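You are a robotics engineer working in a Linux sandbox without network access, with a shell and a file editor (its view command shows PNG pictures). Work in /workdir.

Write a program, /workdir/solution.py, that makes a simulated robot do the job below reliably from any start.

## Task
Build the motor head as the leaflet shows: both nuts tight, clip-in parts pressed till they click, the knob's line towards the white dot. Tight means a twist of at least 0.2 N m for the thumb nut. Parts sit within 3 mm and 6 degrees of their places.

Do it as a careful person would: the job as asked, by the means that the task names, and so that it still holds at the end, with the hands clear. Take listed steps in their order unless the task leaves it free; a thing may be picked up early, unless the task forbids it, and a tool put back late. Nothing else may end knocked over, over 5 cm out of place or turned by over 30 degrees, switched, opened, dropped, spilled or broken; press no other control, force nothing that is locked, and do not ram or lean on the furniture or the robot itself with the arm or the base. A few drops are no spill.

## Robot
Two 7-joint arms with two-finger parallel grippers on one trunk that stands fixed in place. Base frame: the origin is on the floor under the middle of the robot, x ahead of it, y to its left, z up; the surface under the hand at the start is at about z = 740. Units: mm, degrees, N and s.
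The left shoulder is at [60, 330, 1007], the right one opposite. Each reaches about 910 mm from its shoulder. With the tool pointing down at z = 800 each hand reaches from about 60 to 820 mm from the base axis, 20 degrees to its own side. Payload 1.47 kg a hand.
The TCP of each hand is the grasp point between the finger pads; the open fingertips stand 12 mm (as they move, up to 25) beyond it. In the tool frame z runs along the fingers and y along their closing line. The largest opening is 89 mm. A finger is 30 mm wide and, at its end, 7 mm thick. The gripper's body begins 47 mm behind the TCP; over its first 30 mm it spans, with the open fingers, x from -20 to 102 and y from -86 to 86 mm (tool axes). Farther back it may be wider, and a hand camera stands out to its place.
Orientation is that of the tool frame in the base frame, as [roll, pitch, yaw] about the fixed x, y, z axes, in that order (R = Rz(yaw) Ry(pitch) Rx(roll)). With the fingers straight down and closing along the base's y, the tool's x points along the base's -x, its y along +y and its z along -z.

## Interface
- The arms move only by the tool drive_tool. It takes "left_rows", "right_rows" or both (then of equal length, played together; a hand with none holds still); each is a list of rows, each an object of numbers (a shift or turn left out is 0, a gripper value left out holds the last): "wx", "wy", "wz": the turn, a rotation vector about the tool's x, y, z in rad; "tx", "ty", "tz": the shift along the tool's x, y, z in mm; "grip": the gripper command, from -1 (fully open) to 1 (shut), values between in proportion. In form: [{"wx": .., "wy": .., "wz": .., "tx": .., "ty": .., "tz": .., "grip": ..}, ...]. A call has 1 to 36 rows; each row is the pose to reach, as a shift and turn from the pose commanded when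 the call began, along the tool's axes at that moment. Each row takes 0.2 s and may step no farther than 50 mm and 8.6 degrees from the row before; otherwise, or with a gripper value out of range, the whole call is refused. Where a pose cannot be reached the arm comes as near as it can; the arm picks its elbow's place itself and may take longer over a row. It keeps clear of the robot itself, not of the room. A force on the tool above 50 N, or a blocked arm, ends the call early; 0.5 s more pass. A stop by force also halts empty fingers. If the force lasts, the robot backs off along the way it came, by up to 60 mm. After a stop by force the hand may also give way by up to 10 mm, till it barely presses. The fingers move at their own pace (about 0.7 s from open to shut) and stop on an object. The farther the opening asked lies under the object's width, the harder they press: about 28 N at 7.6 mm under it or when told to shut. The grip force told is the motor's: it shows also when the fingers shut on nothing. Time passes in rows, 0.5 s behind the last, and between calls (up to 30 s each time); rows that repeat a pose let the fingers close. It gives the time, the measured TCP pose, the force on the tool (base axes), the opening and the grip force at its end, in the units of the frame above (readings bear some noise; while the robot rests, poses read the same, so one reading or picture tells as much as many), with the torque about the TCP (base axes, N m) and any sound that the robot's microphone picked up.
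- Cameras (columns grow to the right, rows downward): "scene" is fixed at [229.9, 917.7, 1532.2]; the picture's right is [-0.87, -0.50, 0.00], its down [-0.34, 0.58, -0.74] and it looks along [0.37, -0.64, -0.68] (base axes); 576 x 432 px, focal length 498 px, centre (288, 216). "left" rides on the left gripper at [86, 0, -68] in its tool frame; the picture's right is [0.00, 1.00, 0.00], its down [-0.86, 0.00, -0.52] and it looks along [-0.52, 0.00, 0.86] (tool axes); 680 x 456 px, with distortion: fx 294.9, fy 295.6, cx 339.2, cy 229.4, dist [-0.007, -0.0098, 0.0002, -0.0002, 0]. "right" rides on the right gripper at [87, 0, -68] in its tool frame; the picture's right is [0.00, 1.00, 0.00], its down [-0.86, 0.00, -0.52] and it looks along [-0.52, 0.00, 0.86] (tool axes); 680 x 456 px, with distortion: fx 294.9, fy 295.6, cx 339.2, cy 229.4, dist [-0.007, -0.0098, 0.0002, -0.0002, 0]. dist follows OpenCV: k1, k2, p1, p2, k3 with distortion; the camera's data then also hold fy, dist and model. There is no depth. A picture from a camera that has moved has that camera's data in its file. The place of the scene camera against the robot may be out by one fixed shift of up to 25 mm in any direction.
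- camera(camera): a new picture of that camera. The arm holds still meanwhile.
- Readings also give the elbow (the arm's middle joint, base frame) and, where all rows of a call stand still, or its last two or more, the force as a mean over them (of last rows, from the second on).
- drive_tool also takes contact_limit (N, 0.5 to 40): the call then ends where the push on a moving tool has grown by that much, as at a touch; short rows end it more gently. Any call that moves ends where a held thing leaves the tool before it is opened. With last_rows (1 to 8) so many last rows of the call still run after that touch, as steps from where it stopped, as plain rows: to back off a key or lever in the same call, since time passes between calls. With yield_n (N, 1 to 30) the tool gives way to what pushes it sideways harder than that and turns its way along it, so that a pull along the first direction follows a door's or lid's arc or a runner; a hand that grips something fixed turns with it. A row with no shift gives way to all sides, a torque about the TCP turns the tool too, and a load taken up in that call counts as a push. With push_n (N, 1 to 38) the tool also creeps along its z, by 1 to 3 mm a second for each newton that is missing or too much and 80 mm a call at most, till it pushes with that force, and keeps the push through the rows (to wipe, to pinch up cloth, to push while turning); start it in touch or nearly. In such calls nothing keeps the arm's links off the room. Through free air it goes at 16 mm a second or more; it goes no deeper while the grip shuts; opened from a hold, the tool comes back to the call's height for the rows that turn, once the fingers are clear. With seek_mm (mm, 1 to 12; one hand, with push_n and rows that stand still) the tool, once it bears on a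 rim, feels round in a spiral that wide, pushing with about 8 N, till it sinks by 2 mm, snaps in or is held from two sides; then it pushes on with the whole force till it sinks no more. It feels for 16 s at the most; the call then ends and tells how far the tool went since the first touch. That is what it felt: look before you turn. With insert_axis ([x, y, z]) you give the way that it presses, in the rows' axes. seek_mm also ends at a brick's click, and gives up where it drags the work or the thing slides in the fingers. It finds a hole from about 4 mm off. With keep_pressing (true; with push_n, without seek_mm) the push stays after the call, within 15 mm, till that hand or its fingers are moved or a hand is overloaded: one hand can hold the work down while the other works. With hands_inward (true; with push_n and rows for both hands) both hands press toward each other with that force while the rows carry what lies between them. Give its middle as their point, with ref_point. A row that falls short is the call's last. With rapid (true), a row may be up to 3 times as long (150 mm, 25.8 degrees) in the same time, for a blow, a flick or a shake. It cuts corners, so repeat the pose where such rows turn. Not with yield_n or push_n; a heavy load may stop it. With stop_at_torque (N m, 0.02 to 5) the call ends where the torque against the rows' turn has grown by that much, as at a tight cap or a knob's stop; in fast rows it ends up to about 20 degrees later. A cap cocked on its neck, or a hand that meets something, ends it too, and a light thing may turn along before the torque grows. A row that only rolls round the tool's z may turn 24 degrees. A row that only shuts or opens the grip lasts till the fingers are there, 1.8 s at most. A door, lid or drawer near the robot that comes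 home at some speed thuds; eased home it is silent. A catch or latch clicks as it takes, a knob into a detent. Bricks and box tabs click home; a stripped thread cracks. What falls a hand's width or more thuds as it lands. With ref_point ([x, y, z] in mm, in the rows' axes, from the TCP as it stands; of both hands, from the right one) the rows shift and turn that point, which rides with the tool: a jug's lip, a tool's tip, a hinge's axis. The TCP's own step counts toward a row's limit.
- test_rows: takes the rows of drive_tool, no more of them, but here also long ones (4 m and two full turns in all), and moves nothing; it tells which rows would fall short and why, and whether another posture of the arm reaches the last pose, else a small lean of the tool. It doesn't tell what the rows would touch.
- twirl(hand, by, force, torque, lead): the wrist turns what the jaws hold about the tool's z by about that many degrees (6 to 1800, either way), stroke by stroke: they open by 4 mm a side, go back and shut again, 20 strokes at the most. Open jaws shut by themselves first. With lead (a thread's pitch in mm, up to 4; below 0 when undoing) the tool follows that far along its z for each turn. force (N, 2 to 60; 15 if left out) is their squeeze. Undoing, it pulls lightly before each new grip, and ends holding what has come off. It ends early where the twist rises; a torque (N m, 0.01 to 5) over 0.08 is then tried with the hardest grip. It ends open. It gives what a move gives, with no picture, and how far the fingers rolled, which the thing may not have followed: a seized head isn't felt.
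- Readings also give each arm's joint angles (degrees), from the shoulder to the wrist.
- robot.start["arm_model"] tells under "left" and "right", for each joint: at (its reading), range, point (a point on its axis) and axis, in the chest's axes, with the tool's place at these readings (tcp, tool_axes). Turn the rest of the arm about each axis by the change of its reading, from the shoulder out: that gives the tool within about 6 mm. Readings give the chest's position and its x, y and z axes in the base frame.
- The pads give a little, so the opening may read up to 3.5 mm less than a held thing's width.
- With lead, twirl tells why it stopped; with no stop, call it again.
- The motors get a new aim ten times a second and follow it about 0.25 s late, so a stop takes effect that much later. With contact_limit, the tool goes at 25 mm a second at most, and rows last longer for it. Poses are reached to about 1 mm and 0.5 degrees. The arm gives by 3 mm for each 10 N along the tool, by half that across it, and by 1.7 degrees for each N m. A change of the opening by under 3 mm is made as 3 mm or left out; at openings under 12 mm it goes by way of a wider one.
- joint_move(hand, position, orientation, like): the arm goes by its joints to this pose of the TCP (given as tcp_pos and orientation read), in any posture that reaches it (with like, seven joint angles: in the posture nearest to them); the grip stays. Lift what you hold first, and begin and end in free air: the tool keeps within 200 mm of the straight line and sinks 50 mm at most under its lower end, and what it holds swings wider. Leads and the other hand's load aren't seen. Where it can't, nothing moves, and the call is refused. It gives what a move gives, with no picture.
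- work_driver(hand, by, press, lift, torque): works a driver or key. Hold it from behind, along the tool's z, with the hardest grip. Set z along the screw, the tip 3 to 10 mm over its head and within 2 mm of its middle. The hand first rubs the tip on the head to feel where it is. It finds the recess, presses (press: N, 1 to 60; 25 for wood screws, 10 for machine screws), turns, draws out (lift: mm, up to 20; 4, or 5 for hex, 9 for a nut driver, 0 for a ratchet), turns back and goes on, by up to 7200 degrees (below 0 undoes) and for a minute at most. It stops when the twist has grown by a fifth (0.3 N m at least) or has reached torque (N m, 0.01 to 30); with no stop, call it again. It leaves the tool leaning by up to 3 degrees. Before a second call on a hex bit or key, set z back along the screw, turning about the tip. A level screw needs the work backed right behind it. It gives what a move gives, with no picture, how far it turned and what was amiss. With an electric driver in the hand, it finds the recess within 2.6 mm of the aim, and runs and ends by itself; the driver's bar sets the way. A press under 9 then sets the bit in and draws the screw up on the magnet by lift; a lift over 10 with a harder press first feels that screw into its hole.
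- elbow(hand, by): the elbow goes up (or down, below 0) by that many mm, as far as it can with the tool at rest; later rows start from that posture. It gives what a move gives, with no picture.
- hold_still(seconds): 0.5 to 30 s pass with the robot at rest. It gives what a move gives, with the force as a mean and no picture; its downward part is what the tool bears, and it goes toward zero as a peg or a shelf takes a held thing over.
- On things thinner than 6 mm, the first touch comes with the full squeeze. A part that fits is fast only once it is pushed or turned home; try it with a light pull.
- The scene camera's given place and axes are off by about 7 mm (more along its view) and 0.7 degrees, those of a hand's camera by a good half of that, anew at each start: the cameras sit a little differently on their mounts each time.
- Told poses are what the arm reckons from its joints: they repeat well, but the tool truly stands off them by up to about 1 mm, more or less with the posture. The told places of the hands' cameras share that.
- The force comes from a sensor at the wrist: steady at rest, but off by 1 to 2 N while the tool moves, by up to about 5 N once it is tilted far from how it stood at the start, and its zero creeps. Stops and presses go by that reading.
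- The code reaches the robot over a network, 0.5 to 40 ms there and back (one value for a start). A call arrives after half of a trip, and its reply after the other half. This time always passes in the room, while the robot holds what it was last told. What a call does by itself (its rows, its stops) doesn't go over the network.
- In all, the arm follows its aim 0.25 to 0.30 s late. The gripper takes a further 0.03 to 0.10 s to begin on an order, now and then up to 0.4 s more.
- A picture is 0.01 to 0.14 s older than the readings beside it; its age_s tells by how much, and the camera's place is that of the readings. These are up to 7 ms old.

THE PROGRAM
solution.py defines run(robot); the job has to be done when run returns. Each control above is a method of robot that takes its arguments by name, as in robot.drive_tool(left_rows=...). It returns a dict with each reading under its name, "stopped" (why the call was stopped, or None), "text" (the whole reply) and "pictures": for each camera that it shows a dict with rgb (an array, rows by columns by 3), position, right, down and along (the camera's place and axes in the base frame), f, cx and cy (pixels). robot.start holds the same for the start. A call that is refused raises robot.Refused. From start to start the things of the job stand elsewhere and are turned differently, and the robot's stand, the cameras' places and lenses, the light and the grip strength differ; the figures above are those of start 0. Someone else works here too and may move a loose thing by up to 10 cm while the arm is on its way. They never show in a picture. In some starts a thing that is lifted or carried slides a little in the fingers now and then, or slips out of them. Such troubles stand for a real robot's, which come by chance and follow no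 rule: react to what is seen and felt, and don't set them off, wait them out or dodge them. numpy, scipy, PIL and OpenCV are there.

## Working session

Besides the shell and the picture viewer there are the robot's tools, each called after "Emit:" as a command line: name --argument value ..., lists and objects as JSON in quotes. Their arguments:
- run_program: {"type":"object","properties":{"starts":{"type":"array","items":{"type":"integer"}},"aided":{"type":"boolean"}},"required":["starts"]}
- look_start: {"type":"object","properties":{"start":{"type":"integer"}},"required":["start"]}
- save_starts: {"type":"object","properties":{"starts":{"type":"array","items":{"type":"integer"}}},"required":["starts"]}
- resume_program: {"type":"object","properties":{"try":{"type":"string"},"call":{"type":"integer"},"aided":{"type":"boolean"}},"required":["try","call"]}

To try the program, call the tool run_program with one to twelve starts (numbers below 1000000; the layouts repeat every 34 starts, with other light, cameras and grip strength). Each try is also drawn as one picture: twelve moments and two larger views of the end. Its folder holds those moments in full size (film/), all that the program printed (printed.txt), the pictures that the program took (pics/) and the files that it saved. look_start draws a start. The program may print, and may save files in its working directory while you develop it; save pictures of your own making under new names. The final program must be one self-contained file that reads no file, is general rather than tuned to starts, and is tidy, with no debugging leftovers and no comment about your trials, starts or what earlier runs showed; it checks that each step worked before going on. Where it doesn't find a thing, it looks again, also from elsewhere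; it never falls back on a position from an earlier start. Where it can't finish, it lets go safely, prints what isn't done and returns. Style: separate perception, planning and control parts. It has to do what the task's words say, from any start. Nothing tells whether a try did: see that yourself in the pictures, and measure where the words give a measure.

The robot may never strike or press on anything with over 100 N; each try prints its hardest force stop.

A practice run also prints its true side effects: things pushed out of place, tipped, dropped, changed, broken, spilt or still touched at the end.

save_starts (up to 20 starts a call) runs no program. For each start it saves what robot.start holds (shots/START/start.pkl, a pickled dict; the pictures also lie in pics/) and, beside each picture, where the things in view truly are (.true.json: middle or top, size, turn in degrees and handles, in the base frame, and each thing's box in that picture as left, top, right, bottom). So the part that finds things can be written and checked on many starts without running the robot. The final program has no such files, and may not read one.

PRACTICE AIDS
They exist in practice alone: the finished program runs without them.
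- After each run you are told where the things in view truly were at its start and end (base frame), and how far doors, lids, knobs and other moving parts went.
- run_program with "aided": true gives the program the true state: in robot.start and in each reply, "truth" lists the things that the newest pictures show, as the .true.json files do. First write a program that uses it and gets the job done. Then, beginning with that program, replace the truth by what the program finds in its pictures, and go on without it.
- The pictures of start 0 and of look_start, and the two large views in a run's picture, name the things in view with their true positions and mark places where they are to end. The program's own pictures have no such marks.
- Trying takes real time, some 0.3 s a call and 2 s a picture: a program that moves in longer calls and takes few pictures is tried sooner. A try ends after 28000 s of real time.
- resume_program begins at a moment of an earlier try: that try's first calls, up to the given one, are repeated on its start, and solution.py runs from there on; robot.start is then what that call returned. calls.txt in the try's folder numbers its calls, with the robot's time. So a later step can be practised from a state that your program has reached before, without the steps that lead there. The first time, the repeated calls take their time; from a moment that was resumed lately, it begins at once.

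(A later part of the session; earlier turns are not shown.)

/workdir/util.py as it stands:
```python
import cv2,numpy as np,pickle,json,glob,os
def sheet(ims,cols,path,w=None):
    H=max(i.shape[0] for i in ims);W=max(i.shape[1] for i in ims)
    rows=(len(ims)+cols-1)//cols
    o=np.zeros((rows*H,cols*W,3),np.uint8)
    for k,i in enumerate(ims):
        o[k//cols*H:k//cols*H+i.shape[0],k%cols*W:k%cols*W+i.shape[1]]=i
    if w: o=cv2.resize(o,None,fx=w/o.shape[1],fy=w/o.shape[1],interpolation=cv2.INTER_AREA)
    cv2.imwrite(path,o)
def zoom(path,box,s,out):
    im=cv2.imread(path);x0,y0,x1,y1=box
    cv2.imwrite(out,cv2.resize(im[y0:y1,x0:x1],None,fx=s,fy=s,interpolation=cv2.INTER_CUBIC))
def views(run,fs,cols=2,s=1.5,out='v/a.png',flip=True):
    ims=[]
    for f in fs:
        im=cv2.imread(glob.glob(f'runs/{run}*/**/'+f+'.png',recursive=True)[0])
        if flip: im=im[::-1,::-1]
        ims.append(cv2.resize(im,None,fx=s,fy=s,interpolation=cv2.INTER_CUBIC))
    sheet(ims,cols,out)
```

```bash
cd /workdir && cat src/20_catalogue.py; cat devtail.py 2>/dev/null | head -120; cat lg.sh
```

```text
# ======================================================================================
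# Catalogue: what the things look like, how they may lie, where they are held and where they belong
# ======================================================================================

ORANGE, RED, YELLOW, GREEN, BLUE, NAVY, WHITE, GREY, SLATE, BLACK, TABLE, ANY, PRINT = range(13)
MIRROR = TABLE

TABLE_TOP, TABLE_WIDTH = 740.0, 1350.0
OPEN = 88.8
FINGER_GAP = 5.0  # between an open finger and a part
CLIP = dict(clips=True, push=45.0)

UPRIGHT, UPSIDE_DOWN = np.eye(4), turn(X, 180)
ON_X_SIDE, ON_Y_SIDE = turn(Y, 90), turn(X, 90)


@dataclass(eq=False)
class Grip:
    """A place to hold a part: the pads close along an axis of the part, on a patch of its faces."""
    axis: np.ndarray
    width: float
    centre: tuple = None
    patch: tuple = None      # the patch's size across and along the part's z; a line on a round face
    penalty: float = 0.0
    headings: int = 1        # in how many directions about the part's z the same grip can be taken
    steepest: float = 180.0  # how far the tool may lean from the part's z
    way_out: float = 0.0     # how far the hand backs out before it rises, since a finger may lie under the part

    @property
    def openings(self):
        """Of the fingers as they hold the part, and as they come and go."""
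        return self.width, min(self.width + 2 * FINGER_GAP, OPEN)


@dataclass(eq=False)
class Kind:
    """One kind of thing. Its frame has z along the way it is put in, and the origin at its foot."""
    name: str
    shape: Shape
    colour: int
    order: int = 1           # how often it looks the same in one turn about z; 0 if it is round
    rests: tuple = (UPRIGHT,)
    rare_rests: tuple = ()
    reversible: bool = False  # whether it looks the same upside down
    grips: tuple = ()
    entry: float = 0.0       # its way from the mouth of its place down to its seat
    squeeze: float = OPEN    # how far under its width the jaws are told to shut
    touch: float = 4.0       # the force with which its place is felt for
    stride: float = 1.0      # the scale of the steps by which its place is felt for
    push: float = 0.0        # the most force with which the fingertips press it home; 0 if it is set down by hand
    push_point: tuple = (0, 0)
    push_opening: int = 0    # of the fingers as they press
    clips: bool = False
    tight: bool = False      # whether it needs a push all the way in; upside down it drops in and doesn't click

    def resting(self, rest):
        """The pose in which it lies so on the table, with its middle over the origin."""
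        centred = rest @ shift(*-self.shape.centre)
        return shift(z=TABLE_TOP - moved(centred, self.shape.hull)[:, 2].min()) @ centred

    def is_resting(self, place):
        """Whether a pose is one of the usual ways to lie on the table."""
        ways = (rest @ symmetry for rest in self.rests for symmetry in self.symmetries(24))
        return any(dot(way[2, :3], place[2, :3]) > 0.99 for way in ways)

    def symmetries(self, steps=12):
        """The turns that leave it looking the same."""
        count = self.order or steps
        return [turn(Z, 360 * k / count) for k in range(count)]

    def reversal(self):
        """The turn that makes its two ends change places."""
        return shift(z=self.shape.high[2]) @ UPSIDE_DOWN


@dataclass(eq=False)
class Thing:
    kind: Kind
    pose: np.ndarray

    @property
    def centre(self):
        return moved(self.pose, self.kind.shape.centre)


def clearance(points, things, limit=30.0):
    """How far points are from the nearest of some things, up to a limit; below 0 inside one."""
    flat = points.reshape(-1, 3)
    nearest = np.full(len(flat), limit)
    low, high = flat.min(0) - limit, flat.max(0) + limit
    for thing in things:
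        shape, centre = thing.kind.shape, thing.centre
        if (centre + shape.radius > low).all() and (centre - shape.radius < high).all():
            local = moved(inverse(thing.pose), flat)
            near = (np.abs(local - shape.centre) < shape.high - shape.centre + limit).all(1)
            if near.any():
                nearest[near] = np.minimum(nearest[near], shape.clearance(local[near]))
    return nearest.reshape(points.shape[:-1])


def mirrored(make):
    return [make(1), make(-1)]


def mark(size, z, colour, at=(0, 0), **options):
    return Solid(size, (z, z), colour, at, **options)


DECK_FLOOR, WELL_FLOOR, COVER_TOP = 8.0, 12.0, 132.0

DECK = Kind("deck", Shape([
    Solid(241, (0, DECK_FLOOR), BLACK, edges=False),
    Solid(247, (7, 16), ORANGE, hole=241),
    Solid(139, (DECK_FLOOR, 30), BLACK, hole=133),
    Solid(133, (DECK_FLOOR, WELL_FLOOR), BLACK, edges=False),
    Solid(55.5, (WELL_FLOOR, 14.5), BLACK, hole=49.6),
    *mirrored(lambda s: Solid((29.4, 63.6), (DECK_FLOOR, 26), BLACK, (86 * s, 0), hole=(23.3, 57.6))),
    Solid((67.5, 23.3), (DECK_FLOOR, 18), BLACK, (0, -86), hole=(61.5, 17.5)),
    Solid((71.4, 27.3), (DECK_FLOOR, 26), BLACK, (0, 87), hole=(65.3, 21.3)),
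    Solid(31, (DECK_FLOOR, 22), WHITE, (-62, -62), hole=24),
    Solid((29.4, 29.4), (DECK_FLOOR, 18), WHITE, (62, -62), hole=(23.2, 23.2)),
    *mirrored(lambda s: Solid((36, 34), (0, 15), BLACK, (142 * s, 0), bevel=2)),
    *mirrored(lambda s: mark(11, 15, BLACK, (144 * s, 0))),
    *mirrored(lambda s: Solid(14, (DECK_FLOOR, 138), BLACK, (61 * s, 61))),
    *mirrored(lambda s: Solid(6, (138, 156), ANY, (61 * s, 61))),
], 4), BLACK)

COVER = Kind("cover", Shape([
    Solid(232, (0, 6), BLACK, edges=False),
    Solid(237, (6, 18), ORANGE),
    *[Solid(229 - 5.5 * k, (18 + 28 * k, 46 + 28 * k), BLACK, edges=False) for k in range(4)],
    Solid(210, (COVER_TOP - 2, COVER_TOP), BLACK),
    Solid(52, (COVER_TOP, 148.5), BLACK, hole=44),
    Solid(5.7, (COVER_TOP, 143), ANY, (44, -58)),
    mark((33, 40), COVER_TOP, ORANGE, (-42, -60), hole=(24, 31)),
    mark(5.4, COVER_TOP, WHITE, (44, -35)),
    mark(10.5, COVER_TOP, BLACK, (0, -78)),
    *mirrored(lambda s: mark(7.8, COVER_TOP, BLACK, (61 * s, 61))),
    *mirrored(lambda s: mark((15, 24), COVER_TOP, BLACK, (70 * s, 0))),
], 4), BLACK, grips=(Grip(Y, 52, (0, 0, 140.5), (0, 16), headings=24, steepest=30),), entry=18)

RACK = Kind("rack", Shape([
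    Solid((200, 40), (0, 22), SLATE, bevel=1.5),
    Solid((226, 30), (0, 3), ANY, edges=False),
    *[mark(size, 22, BLACK, (x, 0)) for size, x in ((11, -84), (11, -27), (10.2, 25), ((23.3, 30.4), 77))],
]), SLATE)

LEAFLET = Kind("leaflet", Shape([Solid((420, 301), (-3, 0), PRINT)], 10), WHITE, rests=(turn(X, 60),))

LEAFLET_FOOT = Kind("leaflet's foot", Shape([Solid((430, 200), (0, 3), PRINT, (0, 92))], 20), WHITE)
FOOT_UNDER_LEAFLET = shift(y=-150.5) @ turn(X, -60)

POST = Kind("cord post", Shape([
    Solid(9.4, (0, 13), ORANGE, bevel=1), Solid(15.7, (13, 39), ORANGE), Solid(25, (39, 45), ORANGE, bevel=2),
], 2), ORANGE, order=0, rests=(turn(Y, 80),), rare_rests=(UPSIDE_DOWN,),
    grips=(Grip(Y, 25, (0, 0, 42), (0, 5)), Grip(Z, 45, (0, 0, 22.5), (6, 6), 6)), entry=13, **CLIP)

BOARD = Kind("speed board", Shape([
    Solid((60, 16), (0, 10.5), BLACK, bevel=1), Solid((68, 2), (10.5, 56), GREEN, (0, 3)),
    Solid((26, 10), (20, 50), ANY, (15, -3)), Solid((19, 7), (41, 51), YELLOW, (-18, -1.5)),
]), GREEN, rests=(UPRIGHT, ON_Y_SIDE), rare_rests=(turn(X, -95),),
    grips=(Grip(X, 68, (0, 3, 34), (2, 44)), Grip(Z, 56, (0, 3, 28), (2, 56), 6)),
    entry=10, push_point=(0, 3), **CLIP)

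CAPACITOR = Kind("capacitor", Shape([
    Solid(22, (0, 46), NAVY, bevel=1), mark(19, 46, WHITE),
], 2), NAVY, order=0, rests=(UPRIGHT, ON_X_SIDE), rare_rests=(UPSIDE_DOWN,),
    grips=(Grip(Y, 22, (0, 0, 23), (0, 44)), Grip(Z, 46, (0, 0, 23), (14, 14), 3)), entry=14, tight=True, **CLIP)

RELAY = Kind("relay", Shape([
    Solid((22, 22), (0, 30), YELLOW, bevel=1.5),
], 2), YELLOW, order=4, rests=(UPRIGHT, ON_X_SIDE), reversible=True,
    grips=(Grip(Y, 22, (0, 0, 15), (19, 27)), Grip(Z, 30, (0, 0, 15), (19, 19), 3)), entry=10, tight=True, **CLIP)

SILENCER = Kind("silencer", Shape([
    Solid((22, 56), (0, 66), GREY, bevel=2),
]), GREY, order=2, rare_rests=(ON_X_SIDE, ON_Y_SIDE), reversible=True,
    grips=(Grip(X, 22, (0, 0, 33), (52, 62)), Grip(Y, 56, (0, 0, 33), (18, 62), 4)), entry=18,
    squeeze=6, push=6)

FILTER = Kind("exhaust filter", Shape([
    Solid((64, 20), (0, 60), GREEN, hole=None, bevel=1),
    Solid((52, 20.6), (6, 52), ANY, edges=False),
]), GREEN, order=2, rare_rests=(ON_X_SIDE, ON_Y_SIDE),
    grips=(Grip(Y, 20, (0, 0, 30), (60, 58)), Grip(X, 64, (0, 0, 30), (18, 58), 4)), entry=18,
    push=30)

GASKET = Kind("gasket", Shape([
    Solid(92, (0, 10), RED, hole=59, bevel=1),
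]), RED, order=0, reversible=True, grips=(Grip(Y, 20.6, (0, 35.7, 5), (24, 9)),), entry=8, squeeze=6)

MOTOR = Kind("motor", Shape([
    Solid(129.4, (0, 39), MIRROR), Solid(122.2, (39, 44.5), GREY),
    Solid((80, 44), (44.5, 78), SLATE, edges=False), Solid((62, 60), (44.5, 78), SLATE, edges=False),
    Solid(56, (78, 88), ANY, edges=False), Solid((118, 14), (78, 90), ANY, edges=False),
    Solid((95.5, 27), (88, 98), BLACK, bevel=1), *mirrored(lambda s: Solid(9, (98, 100), WHITE, (37 * s, 0))),
    Solid(29.6, (98, 112.5), ANY, bevel=0.8), mark(27, 112.5, WHITE, edges=False),
], 2.5), SLATE, order=2, grips=(Grip(Y, 60, (0, 0, 61), (30, 30), steepest=45),), entry=12, push=10)

MOUNT = Kind("motor mount", Shape([
    Solid(42, (0, 15), BLUE, hole=30.5, bevel=1),
], 2), BLUE, order=0, rare_rests=(ON_X_SIDE,), reversible=True,
    grips=(Grip(Y, 42, (0, 0, 7.5), (0, 14)),), entry=12, squeeze=0.5, touch=1.6, stride=0.7, push=20, push_opening=26)

NUT = Kind("thumb nut", Shape([
    Solid(13.7, (0, 7), ANY), Solid(27, (7, 18), WHITE, bevel=1), mark(6, 18, BLACK),
], 2), WHITE, order=0, rare_rests=(UPSIDE_DOWN,), grips=(Grip(Y, 27, (0, 0, 12.5), (0, 10)),), entry=16, push=3)

LAMP = Kind("pilot lens", Shape([
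    Solid(8.6, (0, 11.7), BLACK, bevel=1), Solid(14, (11.7, 17), GREEN), Solid(14, (13, 22.3), GREEN, bevel=2.5),
], 1.5), GREEN, order=0, rests=(ON_X_SIDE,), rare_rests=(UPSIDE_DOWN,),
    grips=(Grip(Y, 14, (0, 0, 16), (0, 8)), Grip(Z, 22.3, (0, 0, 11.2), (6, 6), 6)), entry=11.7, **CLIP)

ROCKER = Kind("rocker", Shape([
    Solid((21.5, 28.7), (0, 16.8), BLACK), Solid((26, 33), (16.8, 19), BLACK), Solid((18, 25), (19, 25), RED, bevel=1),
], 2), RED, order=2, rests=(UPRIGHT, turn(Y, 82), turn(X, 82)), rare_rests=(UPSIDE_DOWN,),
    grips=(Grip(X, 26, (0, 0, 18), (33, 2)), Grip(Y, 33, (0, 0, 18), (26, 2)), Grip(X, 18, (0, 0, 22), (23, 5), 2)),
    entry=14.5, **CLIP)

KNOB = Kind("knob", Shape([
    Solid(29, (0, 17.8), GREY, bevel=1.5), mark((3, 13), 17.8, WHITE, (0, 7)),
], 1.5), GREY, rare_rests=(UPSIDE_DOWN, ON_X_SIDE),
    grips=(Grip(Y, 29.7, (0, 0, 9), (0, 15), headings=24),), entry=10, **CLIP)

PAD = Kind("air filter pad", Shape([
    Solid(41, (0, 15), YELLOW, bevel=1.5),
], 2), YELLOW, order=0, rare_rests=(ON_X_SIDE,), reversible=True,
    grips=(Grip(Y, 41, (0, 0, 7.5), (0, 13)),), entry=16.5, squeeze=5, push=6)

CAP = Kind("vent cap", Shape([
    Solid(59, (0, 15), ORANGE, hole=52, bevel=2), Solid(53, (10.5, 15), ORANGE, edges=False),
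    mark(6, 15, BLACK), mark(42, 15, ANY, hole=30, edges=False),
], 2.5), ORANGE, order=0, rare_rests=(UPSIDE_DOWN, ON_X_SIDE),
    grips=(Grip(Y, 59, (0, 0, 7.5), (0, 13)),), entry=10, **CLIP)

HANDLE = Kind("handle", Shape([
    Solid((160, 26), (49.5, 63.5), ORANGE, bevel=3),
    *mirrored(lambda s: Solid((20, 26), (8.6, 49.5), ORANGE, (70 * s, 0), bevel=2)),
    *mirrored(lambda s: Solid((13.4, 22), (0, 8.6), ORANGE, (70 * s, 0), bevel=1)),
]), ORANGE, order=2, rests=(UPRIGHT, ON_Y_SIDE), rare_rests=(UPSIDE_DOWN,),
    grips=(Grip(Y, 26, (0, 0, 56.5), (60, 9)), Grip(X, 20, (70, 0, 28), (22, 38), 10, way_out=50)), entry=8.6, **CLIP)

# Everything on the table. Of things alike in colour the larger come first, so that no small one is seen in a large one.
LANDMARKS = (LEAFLET, COVER, DECK, RACK, GASKET, HANDLE, FILTER, MOTOR)
SMALL_PARTS = (BOARD, SILENCER, SILENCER, CAP, PAD, MOUNT, RELAY, CAPACITOR, POST, POST, NUT, NUT, KNOB, ROCKER, LAMP)

# Places in the rack in which a part stands upright.
NESTS = ((POST, RACK, shift(-84, 0, 9)), (POST, RACK, shift(-27, 0, 9)),
         (LAMP, RACK, shift(25, 0, 10.3)), (ROCKER, RACK, shift(77, 0, 5.2)))

# The leaflet's steps in their order: the part, what it goes onto, and its seat in that thing's frame.
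STEPS = (
    (POST, DECK, shift(-144, 0, 2)), (POST, DECK, shift(144, 0, 2)),
    (BOARD, DECK, shift(0, -86, DECK_FLOOR)),
    (CAPACITOR, DECK, shift(-62, -62, DECK_FLOOR)), (RELAY, DECK, shift(62, -62, DECK_FLOOR)),
    (SILENCER, DECK, shift(-86, 0, DECK_FLOOR)), (SILENCER, DECK, shift(86, 0, DECK_FLOOR)),
    (FILTER, DECK, shift(0, 87, DECK_FLOOR)),
    (GASKET, DECK, shift(0, 0, WELL_FLOOR)),
    (MOTOR, DECK, shift(0, 0, WELL_FLOOR + 6)),
    (MOUNT, MOTOR, shift(0, 0, 98.5)),
    (COVER, DECK, shift(0, 0, DECK_FLOOR)),
    (NUT, COVER, shift(-61, 61, COVER_TOP)), (NUT, COVER, shift(61, 61, COVER_TOP)),
    (LAMP, COVER, shift(0, -78, COVER_TOP - 11.7)), (ROCKER, COVER, shift(-42, -60, COVER_TOP - 15)),
    (KNOB, COVER, shift(44, -58, COVER_TOP + 0.2)),
    (PAD, COVER, shift(0, 0, COVER_TOP)),
    (CAP, COVER, shift(0, 0, COVER_TOP + 6)),
    (HANDLE, COVER, shift(0, 0, COVER_TOP - 8)),
)


def fingertip(opening):
    """How far the fingertips stand beyond the TCP."""
    return np.sqrt(55.0 ** 2 - (opening / 2 - 9) ** 2) - 30.04


@functools.lru_cache(maxsize=None)
def hand_kind(opening):
    """The gripper, its camera and the wrist in the tool frame."""
    tip, side = fingertip(opening), opening / 2

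    def finger(s):
        return [Solid((31, 7), (tip - 42, tip), BLACK, (0, s * (side + 3.5))),
                Solid((17, 12), (tip - 42, tip - 7), BLACK, (0, s * (side + 6)), edges=False),
                Solid((28, 22), (tip - 58, tip - 34), BLACK, (0, s * (side + 8)), edges=False),
                Solid((28, side + 42), (tip - 85, tip - 52), BLACK, (0, s * (side + 42) / 2), edges=False)]
    return Kind("hand", Shape([
        *finger(1), *finger(-1),
        Solid((56, 100), (-80, -46), BLACK, edges=False), Solid((78, 100), (-150, -80), BLACK, edges=False),
        Solid((34, 38), (-132, -83), BLACK, (-46, 0), edges=False),
        Solid((46, 46), (-105, -60), BLACK, (90, 0), edges=False),
        Solid((70, 30), (-165, -105), BLACK, (65, 0), edges=False),
        Solid(96, (-290, -150), ANY, edges=False),
    ], 6), BLACK)


def fingertip_kind():
    """The ends of the open fingers, by which a hand's camera finds out how it sits."""
    tip, side = 11.45, OPEN / 2
    return Kind("fingertips", Shape([solid for s in (1, -1) for solid in (
        Solid((30.9, 5), (tip - 9, tip), BLACK, (0.6, s * (side + 4.5))),
        Solid((29.1, 2), (tip - 9, tip - 0.9), BLACK, (0.6, s * (side + 1))),
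        Solid((30.9, 7), (tip - 39, tip - 9), BLACK, (0.6, s * (side + 3.5)), edges=False))], 1), BLACK)


# ---------------- dev tail ----------------
import pickle, time, os, traceback
cv2.setNumThreads(1)
np.set_printoptions(precision=2, suppress=True, linewidth=200)
_log = open('log.txt', 'a'); _n = {'calls': 0, 'img': 0, 't': 0}
KINDS = {k.name: k for k in list(globals().values()) if isinstance(k, Kind)}
def _w(*a): print(*a, file=_log, flush=True)
def _delta(a, b, frame=np.eye(4)):
    R = frame[:3, :3].T
    return 'd%s r%s' % (R @ (b.centre - a.centre), np.degrees(R @ rotation_vector(b.pose @ inverse(a.pose))))
def _img(v, things, tag):
    _n['img'] += 1; s = 1.5
    im = cv2.resize(v.image.astype(np.uint8)[..., ::-1], None, fx=s, fy=s, interpolation=cv2.INTER_CUBIC)
    for t in things:
        f = find_edges(v, t, 1)
        if f is not None:
            for p in (v.project(f[0])[0] + .5) * s - .5: cv2.circle(im, (int(p[0] * 8), int(p[1] * 8)), 5, (255, 255, 0), -1, cv2.LINE_AA, 3)
    name = 'i%03d_%s' % (_n['img'], tag.replace(' ', '_').replace("'", ''))
    cv2.imwrite(name + '.jpg', im, [1, 88]); return name
def _state(W):
    return dict(cams={h: (c.offset, c.pivot, c.table_tone) for h, c in W.cameras.items()}, table=W.table and (W.table.low, W.table.high),
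                things=[(t.kind.name, t.pose, W.seats.get(t)) for t in W.things])
def _restore(W, d):
    for h, c in d['cams'].items(): W.cameras[h].offset, W.cameras[h].pivot, W.cameras[h].table_tone = c
    W.table = Table(*d['table']); W.things = []
    for n, p, s in d['things']:
        W.things.append(Thing(KINDS[n], p))
        if s is not None: W.seats[W.things[-1]] = s
    order = [k for k, _, _ in STEPS]; W.seats = dict(sorted(W.seats.items(), key=lambda kv: order.index(kv[0].kind)))
NAMES = {'head deck': DECK, 'motor gasket': GASKET, 'built motor': MOTOR, 'motor mount': MOUNT, 'exhaust filter': FILTER, 'head cover': COVER, 'air filter pad': PAD, 'silencer block': SILENCER, 'cord post': POST, 'speed board': BOARD, 'round capacitor': CAPACITOR, 'square relay': RELAY, 'thumb nut': NUT, 'red rocker': ROCKER, 'pilot lens': LAMP, 'speed knob': KNOB, 'air grille': CAP, 'clip-in handle': HANDLE}
def _truth(job, part, held=False):
    """logs (aided runs only) where the part and anything that differs from the model truly is"""
    if 'truth' not in job.arm.robot.start: return
    r = job.arm.robot.camera(camera='scene'); _n['calls'] += 1; W = job.world
    tr = r['truth']; tr = tr['things'] if isinstance(tr, dict) else tr
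    deck = [x for x in tr if x['name'] == 'head deck']
    for x in tr:
        k = NAMES.get(x['name']); c = np.array(x.get('centre') or x.get('top'), float); ts = W.of(k) if k else []
        if not k: continue
        t = min(ts, key=lambda t: np.linalg.norm(t.centre - c), default=None)
        if held:
            if t is part: _w(' HELD', k.name, 'true-model in tool', (job.arm.tool[:3, :3].T @ (c - t.centre)).round(1), 'tilt %.0f/%.0f yaw %.1f/%.1f' % (x['tilt'], lean(t.pose), x['yaw'], heading(t.pose[:3, 0])))
        elif t is None or t is part or np.linalg.norm(t.centre - c) > 5:
            rel = turn(Z, -deck[0]['yaw'])[:3, :3] @ (c - deck[0]['centre']) + (0, 0, 78 - k.shape.centre[2]) if deck else c
            _w(' TRUE' if t is part else ' DIFF', k.name, c, 'in deck', rel.round(1), 'yaw %.1f tilt %.1f' % ((x['yaw'] - (deck[0]['yaw'] if deck else 0) + 180) % 360 - 180, x['tilt']), 'model off', t and (t.centre - c).round(1))
class Halt(Exception): pass
def trace(tag, *a):
    if tag == 'call':
        arm, control, args, r = a; _n['calls'] += 1; _n['t'] = r.get('time', _n['t'])
        if control == 'camera':
            p = dict(r['pictures'][arm.hand]); p['rgb'] = cv2.imencode('.png', p['rgb'])[1]
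            pickle.dump(dict(pic=p, hand=arm.hand, tool=arm.tool, opening=arm.opening, world=_state(arm.world), held=arm.part and arm.world.things.index(arm.part)), open('c%04d.pkl' % _n['calls'], 'wb'))
            _w('  #%d camera' % _n['calls']); return
        rows = args.get(arm.hand + '_rows'); x = ''
        if rows: x = '%dr %s' % (len(rows), ' '.join('%s=%.2f' % kv for kv in rows[-1].items() if abs(kv[1]) > .004 or kv[0] == 'grip')) + ' ' + ' '.join('%s=%s' % kv for kv in args.items() if 'rows' not in kv[0])
        if control == 'joint_move': x = 'dq%.0f' % np.abs(arm.joints - args['like']).max()
        extra = [l for l in r['text'].split('\n') if not re.match(r'(left|right)[_ ]|time|chest|truth', l) and "as much as was asked" not in l and "stops so far" not in l and l.strip()]
        _w('  #%d %.0fs %s %s %s p%s F%s w%.1f %s %s' % (_n['calls'], _n['t'], arm.hand[0], control[:5], x, arm.tool[:3, 3], arm.reading('ft_force'), arm.reading('grip_width'), 'STOP' if r['stopped'] else '', ' | '.join(extra)[:300]))
    elif tag == 'track':
        t, f, views = a; _w(' track', t.kind.name, 'q%.1f s%.2f' % (f.quality, f.support), _delta(t, f.thing), _img(views[-1], [f.thing], t.kind.name))
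    elif tag == 'hand':
        t, k, o, v = a; _w(' hand', t.kind.name, *['q%.1f s%.2f %s;' % (f.quality, f.support, _delta(t, f.thing, v.hand.pose)) for f in (k, o)], _img(v, [k.thing], 'hand'))
    elif tag == 'after':
        t, job, seat = a; _truth(job, t)
    elif tag == 'SETBACK':
        _w('SETBACK', str(a[0])[:200], 'call', _n['calls']); _truth(a[1], None)
    elif tag == 'peck':
        n, aim, tool, off, gap = a; R = turn(Z, 90 - heading(tool[:3, 1]))[:3, :3]
        _w(' peck', n, 'aim', (R @ (aim - tool)[:3, 3])[:2], 'at', R @ off, 'gap %.1f' % gap)
    elif tag == 'find':
        f = a[1]
        if f is None or f.quality < 3.2 or f.support < .55: _w(' find', a[0], f and 'q%.1f s%.2f %s' % (f.quality, f.support, f.thing.centre))
    elif tag == 'transfer':
        tr = a[0]; t = tr.part; put = tr.place @ inverse(t.pose) @ tr.take
        _w('TRANSFER', t.kind.name, t.centre, 'lean %.0f %s tilt %.0f>%.0f w%.0f%s to %s' % (lean(t.pose), tr.hand, 180 - lean(tr.take), 180 - lean(put), tr.grip.width, ' PINCH' if tr.grip.patch is None else '', tr.base.kind.name if tr.base else 'table %s' % tr.place[:3, 3]))
    elif tag == 'gone':
        if a[2] > .15 * a[1] + 3: _w(' gone?', a[0].kind.name, a[1], a[2])
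    elif tag == 'refind':
        f = a[1]; _w(' refind', a[0], f and 'q%.1f s%.2f %s lean %.0f %s' % (f.quality, f.support, f.thing.centre, lean(f.thing.pose), _img(a[2][0], [f.thing], 'refind')))
    elif tag == 'hold':
        job, f, change = a; _w(' hold', f.thing.kind.name, 'change %.2f s%.2f q%.1f dw%.1f' % (change, f.support, f.quality, job.arm.width - job.arm.held_width)); _truth(job, job.arm.part, True)
    elif tag == 'step':
        if a[0] == STOP: _w('STEP', a[0], 'stop call', _n['calls']); _truth(a[1], None); raise Halt()
        _w('STEP', a[0], STEPS[a[0]][0].name, 'call', _n['calls'], 'sim %.0f cpu %.0f' % (_n['t'], time.process_time()))
        pickle.dump(dict(_state(a[1].world), calls=_n['calls']), open('step%02d.pkl' % a[0], 'wb'))
    else: _w(' ' + tag, *[round(float(x), 2) if isinstance(x, (float, np.floating)) else x for x in a])
RESUME = None
STOP = None
def run(robot):
    job = Job(robot)
    try:
        if RESUME:
            d = pickle.load(open('/workdir/%s/step%02d.pkl' % RESUME, 'rb')); _restore(job.world, d); _n['calls'] = d['calls']
            job.arms['left'].call('hold_still', seconds=0.5); job.stirred = RESUME[1] == 0
        left = job.build(); print('left', len(left)); _w('LEFT', len(left)); _truth(job, None)
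    except Halt: pass
    except Exception: _w(traceback.format_exc()); raise
    finally: _w('END sim %.0f cpu %.0f' % (_n['t'], time.process_time()))
#!/bin/bash
# lg.sh RUN STEP [grep-pattern]: the log of one step
f=$(ls -d /workdir/runs/$1*|head -1)/log.txt
awk -v s="$2" '/^STEP/{on=($2==s)} on' $f | grep -E "${3:-^ ?[A-Za-z]}" | cut -c1-${W:-170}
```

```bash
cd /workdir && cat dev.py t_plan.py build.py ed.py; W=170 ./lg.sh 030_start45 11 'HELD|TRUE|DIFF|hold|SETBACK|transfer' | head -40
```

```text
"""dev: loads src modules + helpers"""
import os;os.environ['OMP_NUM_THREADS']='1';os.environ['OPENBLAS_NUM_THREADS']='1'
import glob,pickle,time,sys
LOG=[]
def trace(*a): LOG.append(a)
for _f in sorted(glob.glob('/workdir/src/*.py')): exec(compile(open(_f).read(),_f,'exec'))
from util import sheet
cv2.setNumThreads(1)
np.set_printoptions(precision=2,suppress=True,linewidth=170)
NAMES={'head deck':DECK,'motor gasket':GASKET,'built motor':MOTOR,'motor mount':MOUNT,'exhaust filter':FILTER,'head cover':COVER,'air filter pad':PAD,'silencer block':SILENCER,'cord post':POST,'speed board':BOARD,'round capacitor':CAPACITOR,'square relay':RELAY,'thumb nut':NUT,'red rocker':ROCKER,'pilot lens':LAMP,'speed knob':KNOB}
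def survey(start,W=None):
    mounts=(W or World()).cameras;V=[]
    for f in sorted(glob.glob(f'/workdir/runs/01[234]_start{start}/s??.pkl')):
        p=pickle.load(open(f,'rb'));V.append(View(p,mounts[p['hand']],Thing(hand_kind(round(p['width'])),pose(p['tool'][1],p['tool'][0]))))
    return V,mounts,p['truth']
def overlay(v,things,s=1.5,hand=False):
    im=cv2.resize(v.image.astype(np.uint8)[...,::-1],None,fx=s,fy=s,interpolation=cv2.INTER_CUBIC)
    for t in list(things)+([v.hand] if hand else []):
        f=find_edges(v,t,1)
        if f is None: continue
        for p in (v.project(f[0])[0]+.5)*s-.5: cv2.circle(im,(int(p[0]*8),int(p[1]*8)),5,(255,255,0),-1,cv2.LINE_AA,3)
    return im
def crop(v,t,size=300,things=None):
    uv=v.project(moved(t.pose,t.kind.shape.hull))[0];lo,hi=uv.min(0),uv.max(0);c=(lo+hi)/2;h=min((hi-lo).max()*.62+4,340)
    M=np.array([[2*h/size,0,c[0]-h],[0,2*h/size,c[1]-h]],'f');im=cv2.warpAffine(v.image.astype(np.uint8),M,(size,size),flags=cv2.INTER_CUBIC|cv2.WARP_INVERSE_MAP)[...,::-1].copy()
    for tt in things or [t]:
        f=find_edges(v,tt,1)
        if f is not None:
            for p in (v.project(f[0])[0]-c+h)*size/2/h: cv2.circle(im,(int(p[0]*8),int(p[1]*8)),6,(255,255,0),-1,cv2.LINE_AA,3)
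    return im
KINDS={k.name:k for k in list(globals().values()) if isinstance(k,Kind)}
def load(st,views=True):
    W=World();c,t,th=pickle.load(open(f'/workdir/worlds/{st}.pkl','rb'))
    for h in c: W.cameras[h].offset,W.cameras[h].pivot=c[h]
    W.table=Table(*t);W.things=[Thing(KINDS[n],p) for n,p in th]
    if not views: return W
    V,_,truth=survey(st,W);return W,V,truth
def best_views(V,p,n=3,thing=None):
    c=[v for v in V if v.project(np.array(p,float))[1] and v.owner[v.cell(v.project(np.array(p,float))[0])]!=id(v.hand)]
    return sorted(c,key=lambda v:np.linalg.norm(v.eye-p))[:n]
def restore(d):
    W=World()
    for h,c in d['cams'].items(): W.cameras[h].offset,W.cameras[h].pivot,W.cameras[h].table_tone=c
    if d['table']: W.table=Table(*d['table'])
    for n,p,s in d['things']:
        W.things.append(Thing(KINDS[n],p))
        if s is not None: W.seats[W.things[-1]]=s
    return W
def rundir(r): return sorted(glob.glob('/workdir/runs/'+r+'*'))[0]
def shot(r,n,W=None):
    d=pickle.load(open(rundir(r)+'/c%04d.pkl'%n,'rb'));W=W or restore(d['world']);p=dict(d['pic']);p['rgb']=cv2.imdecode(p['rgb'],1)
    return W,View(p,W.cameras[d['hand']],Thing(hand_kind(d['opening']),d['tool'])),d
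def step(r,n): return restore(pickle.load(open(rundir(r)+'/step%02d.pkl'%n,'rb')))
def first_views(r,W):
    return [shot(r,int(f[-8:-4]),W)[1] for f in sorted(glob.glob(rundir(r)+'/c0*.pkl'))[:13]]
from dev import *
def show(tr):
    put=tr.place@inverse(tr.part.pose)@tr.take
    return '%s(%d>%d w%d%s%s)'%(tr.hand[0],180-lean(tr.take)+.5,180-lean(put)+.5,tr.grip.width,' RACK' if tr.base and tr.base.kind is RACK else '',' PINCH' if tr.grip.patch is None else '')
def simulate(st,only=None):
    W=load(st,False);out=[];deck=W.of(DECK)[0];t0=time.time();dragged=np.zeros(3)
    for k in range(8):
        m=next_chore(W,deck,dragged)
        if m is None: break
        if isinstance(m,Drag): out.append('DRAG %s'%m.way[:2].round());dragged+=m.way;W.place(deck,shift(*m.way)@deck.pose)
        else: out.append('ASIDE %s %s'%(m.part.kind.name,show(m)));m.part.pose=m.place
    for kind,base,seat in STEPS:
        b=W.of(base)[0];parts=[t for t in W.loose() if t.kind is kind];s='';t=time.time();part=parts[0];n=0
        for k in range(7 if not only or kind.name in only else 0):
            tr=next_move(W,parts,b,seat);n+=1
            if tr is None: s+=' FAIL';n=9;break
            s+=' '+(tr.part.kind.name if tr.part.kind is not kind else '')+show(tr)
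            tr.part.pose=tr.place
            if tr.base is b: part=tr.part;break
        else: s+=' LOOP' if s else ''
        if n>2 or 'RACK' in s or 'PINCH' in s or (only and s): out.append('%s%s %.0fs'%(kind.name.split()[-1],s,time.time()-t))
        part.pose=b.pose@seat;W.seats[part]=seat
        if kind.push and not only:
            rel=relief_without(W,part);q=posture_for('left',parking_pose('left'),rel)
            if all(pressing_pose(h,moved(part.pose,(*kind.push_point,kind.shape.high[2])),kind.push_opening,rel,q) is None for h in ('left',)): out.append('NOPRESS '+kind.name)
    print(st,'%.0fs'%(time.time()-t0),'; '.join(out),flush=True)
only=[a for a in sys.argv[1:] if not a.isdigit()]
for st in sys.argv[1:]:
    if st.isdigit(): simulate(int(st),only)
import glob,sys,re,ast
src=''.join(open(f).read() for f in sorted(glob.glob('/workdir/src/*.py')))
if sys.argv[1:]==['final']:
    src=re.sub(r'(?m)^ *trace\(.*\)\n','',src);assert 'trace' not in src
else:
    src="import os;os.environ['OMP_NUM_THREADS']='1';os.environ['OPENBLAS_NUM_THREADS']='1'\n"+src+open('/workdir/devtail.py').read()
    if sys.argv[1:] and sys.argv[-1].startswith('stop'): src=src.replace('STOP = None','STOP = '+sys.argv.pop()[4:])
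    if sys.argv[1:]:
        run=glob.glob('runs/'+sys.argv[1]+'*')[0];n=int(sys.argv[2]);src=src.replace('RESUME = None','RESUME = %r'%((run,n),))
        import pickle;print(run,'call',pickle.load(open(f'{run}/step{n:02d}.pkl','rb'))['calls'])
ast.parse(src);open('/workdir/solution.py','w').write(src)
def edit(p):
    import glob
    p=glob.glob('/workdir/src/%s*'%p)[0] if p[0].isdigit() else p
    def rep(a,b):
        s=open(p).read();assert s.count(a)==1,(a,s.count(a));open(p,'w').write(s.replace(a,b))
    def cut(a,b,new):
        s=open(p).read();assert s.count(a)==1,(a,s.count(a));i=s.index(a);j=s.index(b,i+1) if b else len(s);open(p,'w').write(s[:i]+new+s[j:])
    return rep,cut
 hold cover change 0.26 s0.58 q3.3 dw0.0
 HELD cover true-model in tool [ 0.5 -0.1 -0. ] tilt 0/0 yaw 120.0/-90.3
 hold cover change 0.20 s0.57 q3.4 dw0.0
 HELD cover true-model in tool [-0.7 -0.6 -0.8] tilt 0/0 yaw 121.0/-90.1
SETBACK the cover didn't go into its place call 636
 hold cover change 0.29 s0.49 q3.2 dw0.0
 HELD cover true-model in tool [0.4 0.4 0.4] tilt 0/0 yaw 121.0/-89.7
 hold cover change 0.38 s0.49 q3.4 dw0.0
 HELD cover true-model in tool [0.7 0.4 0.1] tilt 0/0 yaw 121.0/-89.7
SETBACK the cover didn't go into its place call 717
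 hold cover change 0.42 s0.57 q3.3 dw0.0
 HELD cover true-model in tool [-0.7 -0.5 -0.7] tilt 0/0 yaw 120.0/-90.2
 hold cover change 0.38 s0.56 q3.4 dw0.0
 HELD cover true-model in tool [-0.3  0.1 -0.9] tilt 0/0 yaw 120.0/-90.3
SETBACK the cover didn't go into its place call 798
 hold cover change 0.97 s0.58 q3.2 dw0.0
 HELD cover true-model in tool [-1.  -0.2  0.1] tilt 0/0 yaw 120.0/-90.0
 hold cover change 0.73 s0.57 q3.4 dw0.0
 HELD cover true-model in tool [ 0.1 -0.4 -1.6] tilt 0/0 yaw 121.0/-89.9
SETBACK the cover didn't go into its place call 879
 hold cover change 0.70 s0.51 q3.3 dw0.0
 HELD cover true-model in tool [ 0.4 -0.8 -0.6] tilt 0/0 yaw 121.0/-89.9
 hold cover change 0.32 s0.50 q3.5 dw0.0
 HELD cover true-model in tool [ 0.5  0.4 -0.6] tilt 0/0 yaw 121.0/-89.9
SETBACK the cover didn't go into its place call 962
 hold cover change 0.35 s0.58 q3.3 dw0.0
 HELD cover true-model in tool [-0.1  0.5 -0. ] tilt 0/0 yaw 120.0/-90.2
 hold cover change 0.19 s0.55 q3.4 dw0.0
 HELD cover true-model in tool [-0.2 -0.7 -0.8] tilt 0/0 yaw 120.0/-89.9
SETBACK the cover didn't go into its place call 1043
 hold cover change 0.50 s0.57 q2.6 dw0.0
 HELD cover true-model in tool [ 0.9  0.5 -0. ] tilt 0/0 yaw 120.0/-90.0
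 hold cover change 0.16 s0.58 q2.9 dw0.0
 HELD cover true-model in tool [-0.1  0.  -1. ] tilt 0/0 yaw 120.0/-90.0
SETBACK the cover didn't go into its place call 1124
 hold cover change 0.24 s0.58 q2.8 dw0.0
 HELD cover true-model in tool [-0.6 -0.5  0.2] tilt 0/0 yaw 119.0/-90.3
 hold cover change 0.11 s0.57 q3.1 dw0.0
 HELD cover true-model in tool [-0.5 -0.1 -0.9] tilt 0/0 yaw 119.0/-90.1
SETBACK the cover didn't go into its place call 1205
```

```bash
cd /workdir && for r in 030_start44 030_start55 029_start*; do :; done; for d in runs/030_* runs/029_* runs/028_*; do echo $d $(grep -m2 'HELD cover' $d/log.txt | tail -1); done; W=200 ./lg.sh 030_start45 11 '.' | head -60; ls runs/030_start45 | grep -i -E 'cover|deck' | head -40
```

```text
runs/030_start37 HELD cover true-model in tool [-0.1 -0.7 -0.9] tilt 0/0 yaw 91.0/91.1
runs/030_start44 HELD cover true-model in tool [-0.4 -1. -0. ] tilt 0/0 yaw -88.0/-87.8
runs/030_start45 HELD cover true-model in tool [-0.7 -0.6 -0.8] tilt 0/0 yaw 121.0/-90.1
runs/030_start55 HELD cover true-model in tool [-0.4 -0.4 -0.4] tilt 0/0 yaw -90.0/-89.5
runs/030_start62
runs/030_start66
runs/029_start51
runs/028_start51
STEP 11 cover call 572 sim 1103 cpu 140
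TRANSFER cover [681.45 542.16 814.25] lean 0 left tilt 0>0 w52 to deck
  #573 1108s l joint dq0 p[606.9 129.6 932.8] F[-1.2 -0.1 -0.4] w88.8  
  #574 camera
 track deck q3.5 s0.71 d[ 0.17 -0.3   0.  ] r[ 0.    0.   -0.06] i111_deck
  #575 1112s l joint dq1 p[681.2 542.2 933.2] F[-1.3  0.   0. ] w88.8  
  #576 camera
 track cover q4.0 s0.54 d[-0.5   0.01 -0.  ] r[0.   0.   0.03] i112_cover
  #577 1114s l drive 2r tx=0.10 ty=0.50 tz=1.00 contact_limit=6 p[681.  542.1 932. ] F[-1.2 -0.2 -0.1] w88.8  
  #578 camera
 track cover q3.6 s0.48 d[ 0.08 -0.23 -0.  ] r[0.   0.   0.01] i113_cover
  #579 1115s l drive 2r grip=-0.40  p[680.9 542.1 932. ] F[-1.  -0.3 -0.1] w62.0  
  #580 1116s l drive 2r tx=0.21 ty=-0.13  p[680.9 542.1 932. ] F[-0.9 -0.2  0. ] w62.0  
  #581 1118s l drive 9r tz=36.00 contact_limit=5 p[680.8 541.9 895.9] F[-1.3 -0.5  0.3] w62.0  
  #582 1120s l drive 5r tz=4.00 contact_limit=5 p[681.1 542.1 893.8] F[-1.7 -0.5  3.1] w62.0  
  #583 1122s l drive 2r grip=1.00  p[681.  542.6 896. ] F[-2.6 -0.2  6.6] w50.5  
  #584 1124s l drive 5r tz=-20.00  p[680.8 541.8 911.5] F[-1.  -0.3 -4.7] w50.5  
  #585 1126s l drive 10r tx=15.60 ty=25.62 tz=-165.95  p[ 653.1  532.1 1078.4] F[-0.9  0.2 -4. ] w50.5  
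  #586 1130s l joint dq2 p[ 606.1  129.2 1077.7] F[-0.9 -0.1 -4.4] w50.5  
  #587 camera
 hand cover q3.3 s0.58 d[0.45 0.15 0.33] r[-0.   -0.08  0.76]; q3.3 s0.59 d[0.46 0.15 0.32] r[ 0.   -0.08  1.06]; i114_hand
 hold cover change 0.26 s0.58 q3.3 dw0.0
 HELD cover true-model in tool [ 0.5 -0.1 -0. ] tilt 0/0 yaw 120.0/-90.3
  #589 1137s l drive 28r tx=-0.58 ty=-0.14 tz=129.67 wz=-0.01 contact_limit=6 p[605.9 129.3 947.3] F[-1.2  0.1 -4.5] w50.5  
  #590 camera
 hand cover q3.4 s0.57 d[-0.26  0.24 -0.13] r[-0.02 -0.03  0.37]; q3.4 s0.58 d[-0.28  0.24 -0.13] r[-0.02 -0.02  0.94]; i115_hand
 hold cover change 0.20 s0.57 q3.4 dw0.0
 HELD cover true-model in tool [-0.7 -0.6 -0.8] tilt 0/0 yaw 121.0/-90.1
  #592 1138s l drive 2r tx=0.21 ty=-0.21 tz=5.13 wz=-0.01  p[605.6 129.6 941.8] F[-1.3 -0.3 -4.2] w50.5  
  #593 1140s l drive 6r tx=-0.03 tz=14.00 contact_limit=3.5 p[606.3 129.6 928. ] F[-0.9 -0.3 -4.5] w50.5  
  #594 1142s l drive 24r tx=-0.05 ty=0.01 tz=27.00 contact_limit=4.0 p[606.7 129.4 922.5] F[-1.1  0.  -2.9] w50.5 STOP 
 peck cover aim [0. 0.] at [-0.62  0.52 18.31] gap 0.0
  #595 1143s l drive 3r tx=-0.72 ty=-0.73 tz=-3.00  p[605.3 129.7 925.3] F[-1.   0.  -4.2] w50.5  
  #596 1145s l drive 22r tx=-0.05 ty=0.01 tz=24.31 contact_limit=4.0 p[605.5 129.4 922.1] F[-0.7 -0.1 -2. ] w50.5 STOP 
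 peck cover aim [ 0.73 -0.73] at [ 0.41 -0.1  17.91] gap 0.0
  #597 1146s l drive 3r tx=1.51 ty=-0.55 tz=-3.00  p[605.6 131.2 925. ] F[-0.8 -0.4 -4.2] w50.5  
  #598 1148s l drive 21r tx=-0.05 ty=0.01 tz=23.91 contact_limit=4.0 p[606.5 131.1 921.5] F[-1.3  0.2 -2.3] w50.5 STOP 
 peck cover aim [-0.77 -1.28] at [-1.33 -1.04 17.31] gap 0.0
  #599 1150s l drive 4r tx=-1.76 ty=2.44 tz=-3.00  p[605.7 128.  924.2] F[-0.9  0.1 -4.3] w50.5  
  #600 1152s l drive 21r tx=-0.05 ty=0.01 tz=23.31 contact_limit=4.0 p[605.7 127.9 921.6] F[-1.6  0.  -2.2] w50.5 STOP 
 peck cover aim [0.99 1.16] at [ 1.01  1.29 17.41] gap 0.0
  #601 1153s l drive 3r tx=2.75 ty=-0.68 tz=-2.99  p[608.2 130.2 924.3] F[-0.9  0.  -4.1] w50.5  
  #602 1154s l drive 21r tx=-0.05 ty=0.01 tz=23.41 contact_limit=4.0 p[607.9 130.2 921.8] F[-0.8 -0.5 -2.5] w50.5 STOP 
 peck cover aim [-1.76  0.48] at [-2.06  0.46 17.61] gap 0.0
  #603 1156s l drive 4r tx=-2.39 ty=-2.32 tz=-3.00  p[604.  130.9 924.8] F[-0.8 -0.2 -4.3] w50.5  
  #604 1158s l drive 21r tx=-0.05 ty=0.01 tz=23.61 contact_limit=4.0 p[605.1 131.1 922.2] F[-1.2 -0.2 -2.5] w50.5 STOP 
 peck cover aim [ 0.64 -1.85] at [-0.13 -1.76 18.01] gap 0.0
  #605 1159s l drive 4r tx=1.07 ty=3.56 tz=-3.00  p[607.4 128.3 924.7] F[-1.1  0.  -4.1] w50.5  
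  #606 1161s l drive 22r tx=-0.05 ty=0.01 tz=24.01 contact_limit=4.0 p[607.8 128.  921.8] F[-0.7 -0.1 -1.6] w50.5 STOP 
 peck cover aim [-0.42  1.72] at [-0.84  2.29 17.61] gap 0.0
  #607 1162s l drive 4r tx=-2.43 ty=-1.76 tz=-3.00  p[604.4 128.3 924. ] F[-0.9 -0.3 -4.3] w50.5  
  #608 1164s l drive 21r tx=-0.05 ty=0.01 tz=23.61 contact_limit=4.0 p[604.9 128.6 921.6] F[-0.9 -0.3 -2.8] w50.5 STOP 
 peck cover aim [ 2.02 -0.05] at [ 1.33  0.28 17.41] gap 0.0
  #609 1165s l drive 3r tx=0.22 ty=-1.33 tz=-3.00  p[603.6 129.9 924.2] F[-0.9 -0.3 -3.9] w50.5  
  #610 1167s l drive 21r tx=-0.05 ty=0.01 tz=23.41 contact_limit=4.0 p[604.1 129.7 921.6] F[-0.6  0.1 -2.5] w50.5 STOP 
 peck cover aim [ 1.8  -1.38] at [ 1.45 -1.08 17.41] gap 0.0
  #611 1168s l drive 4r tx=4.12 ty=0.44 tz=-2.99  p[607.5 131.5 924.3] F[-1.1 -0.1 -4.2] w50.5  
  #612 1170s l drive 21r tx=-0.05 ty=0.01 tz=23.41 contact_limit=4.0 p[608.  131.5 921.8] F[-0.6 -0.4 -2.2] w50.5 STOP 
 peck cover aim [-2.32 -0.94] at [-2.82 -0.61 17.61] gap 0.0
  #613 1172s l drive 4r tx=-3.17 ty=3.34 tz=-3.01  p[606.8 127.3 924.6] F[-1.2 -0.2 -4.7] w50.5  
i001_deck.jpg
i002_cover.jpg
i024_deck.jpg
i026_deck.jpg
i030_deck.jpg
i032_deck.jpg
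i038_deck.jpg
i040_deck.jpg
i044_deck.jpg
i046_deck.jpg
i050_deck.jpg
i052_deck.jpg
i056_deck.jpg
i058_deck.jpg
i062_deck.jpg
i064_deck.jpg
i070_deck.jpg
i072_deck.jpg
i076_deck.jpg
i078_deck.jpg
i080_deck.jpg
i084_deck.jpg
i086_deck.jpg
i096_deck.jpg
i111_deck.jpg
i112_cover.jpg
i113_cover.jpg
i116_deck.jpg
i123_deck.jpg
i124_cover.jpg
i125_cover.jpg
i128_deck.jpg
i129_cover.jpg
i136_deck.jpg
i137_cover.jpg
i138_cover.jpg
i141_deck.jpg
i142_cover.jpg
i148_deck.jpg
i149_cover.jpg
```

```bash
cd /workdir && ./py - <<E
import cv2,numpy as np
a=[cv2.imread('runs/030_start45/'+n) for n in ('i002_cover.jpg','i112_cover.jpg')]
cv2.imwrite('v/a.png',np.vstack(a))
E
```

```text
(no output)
```

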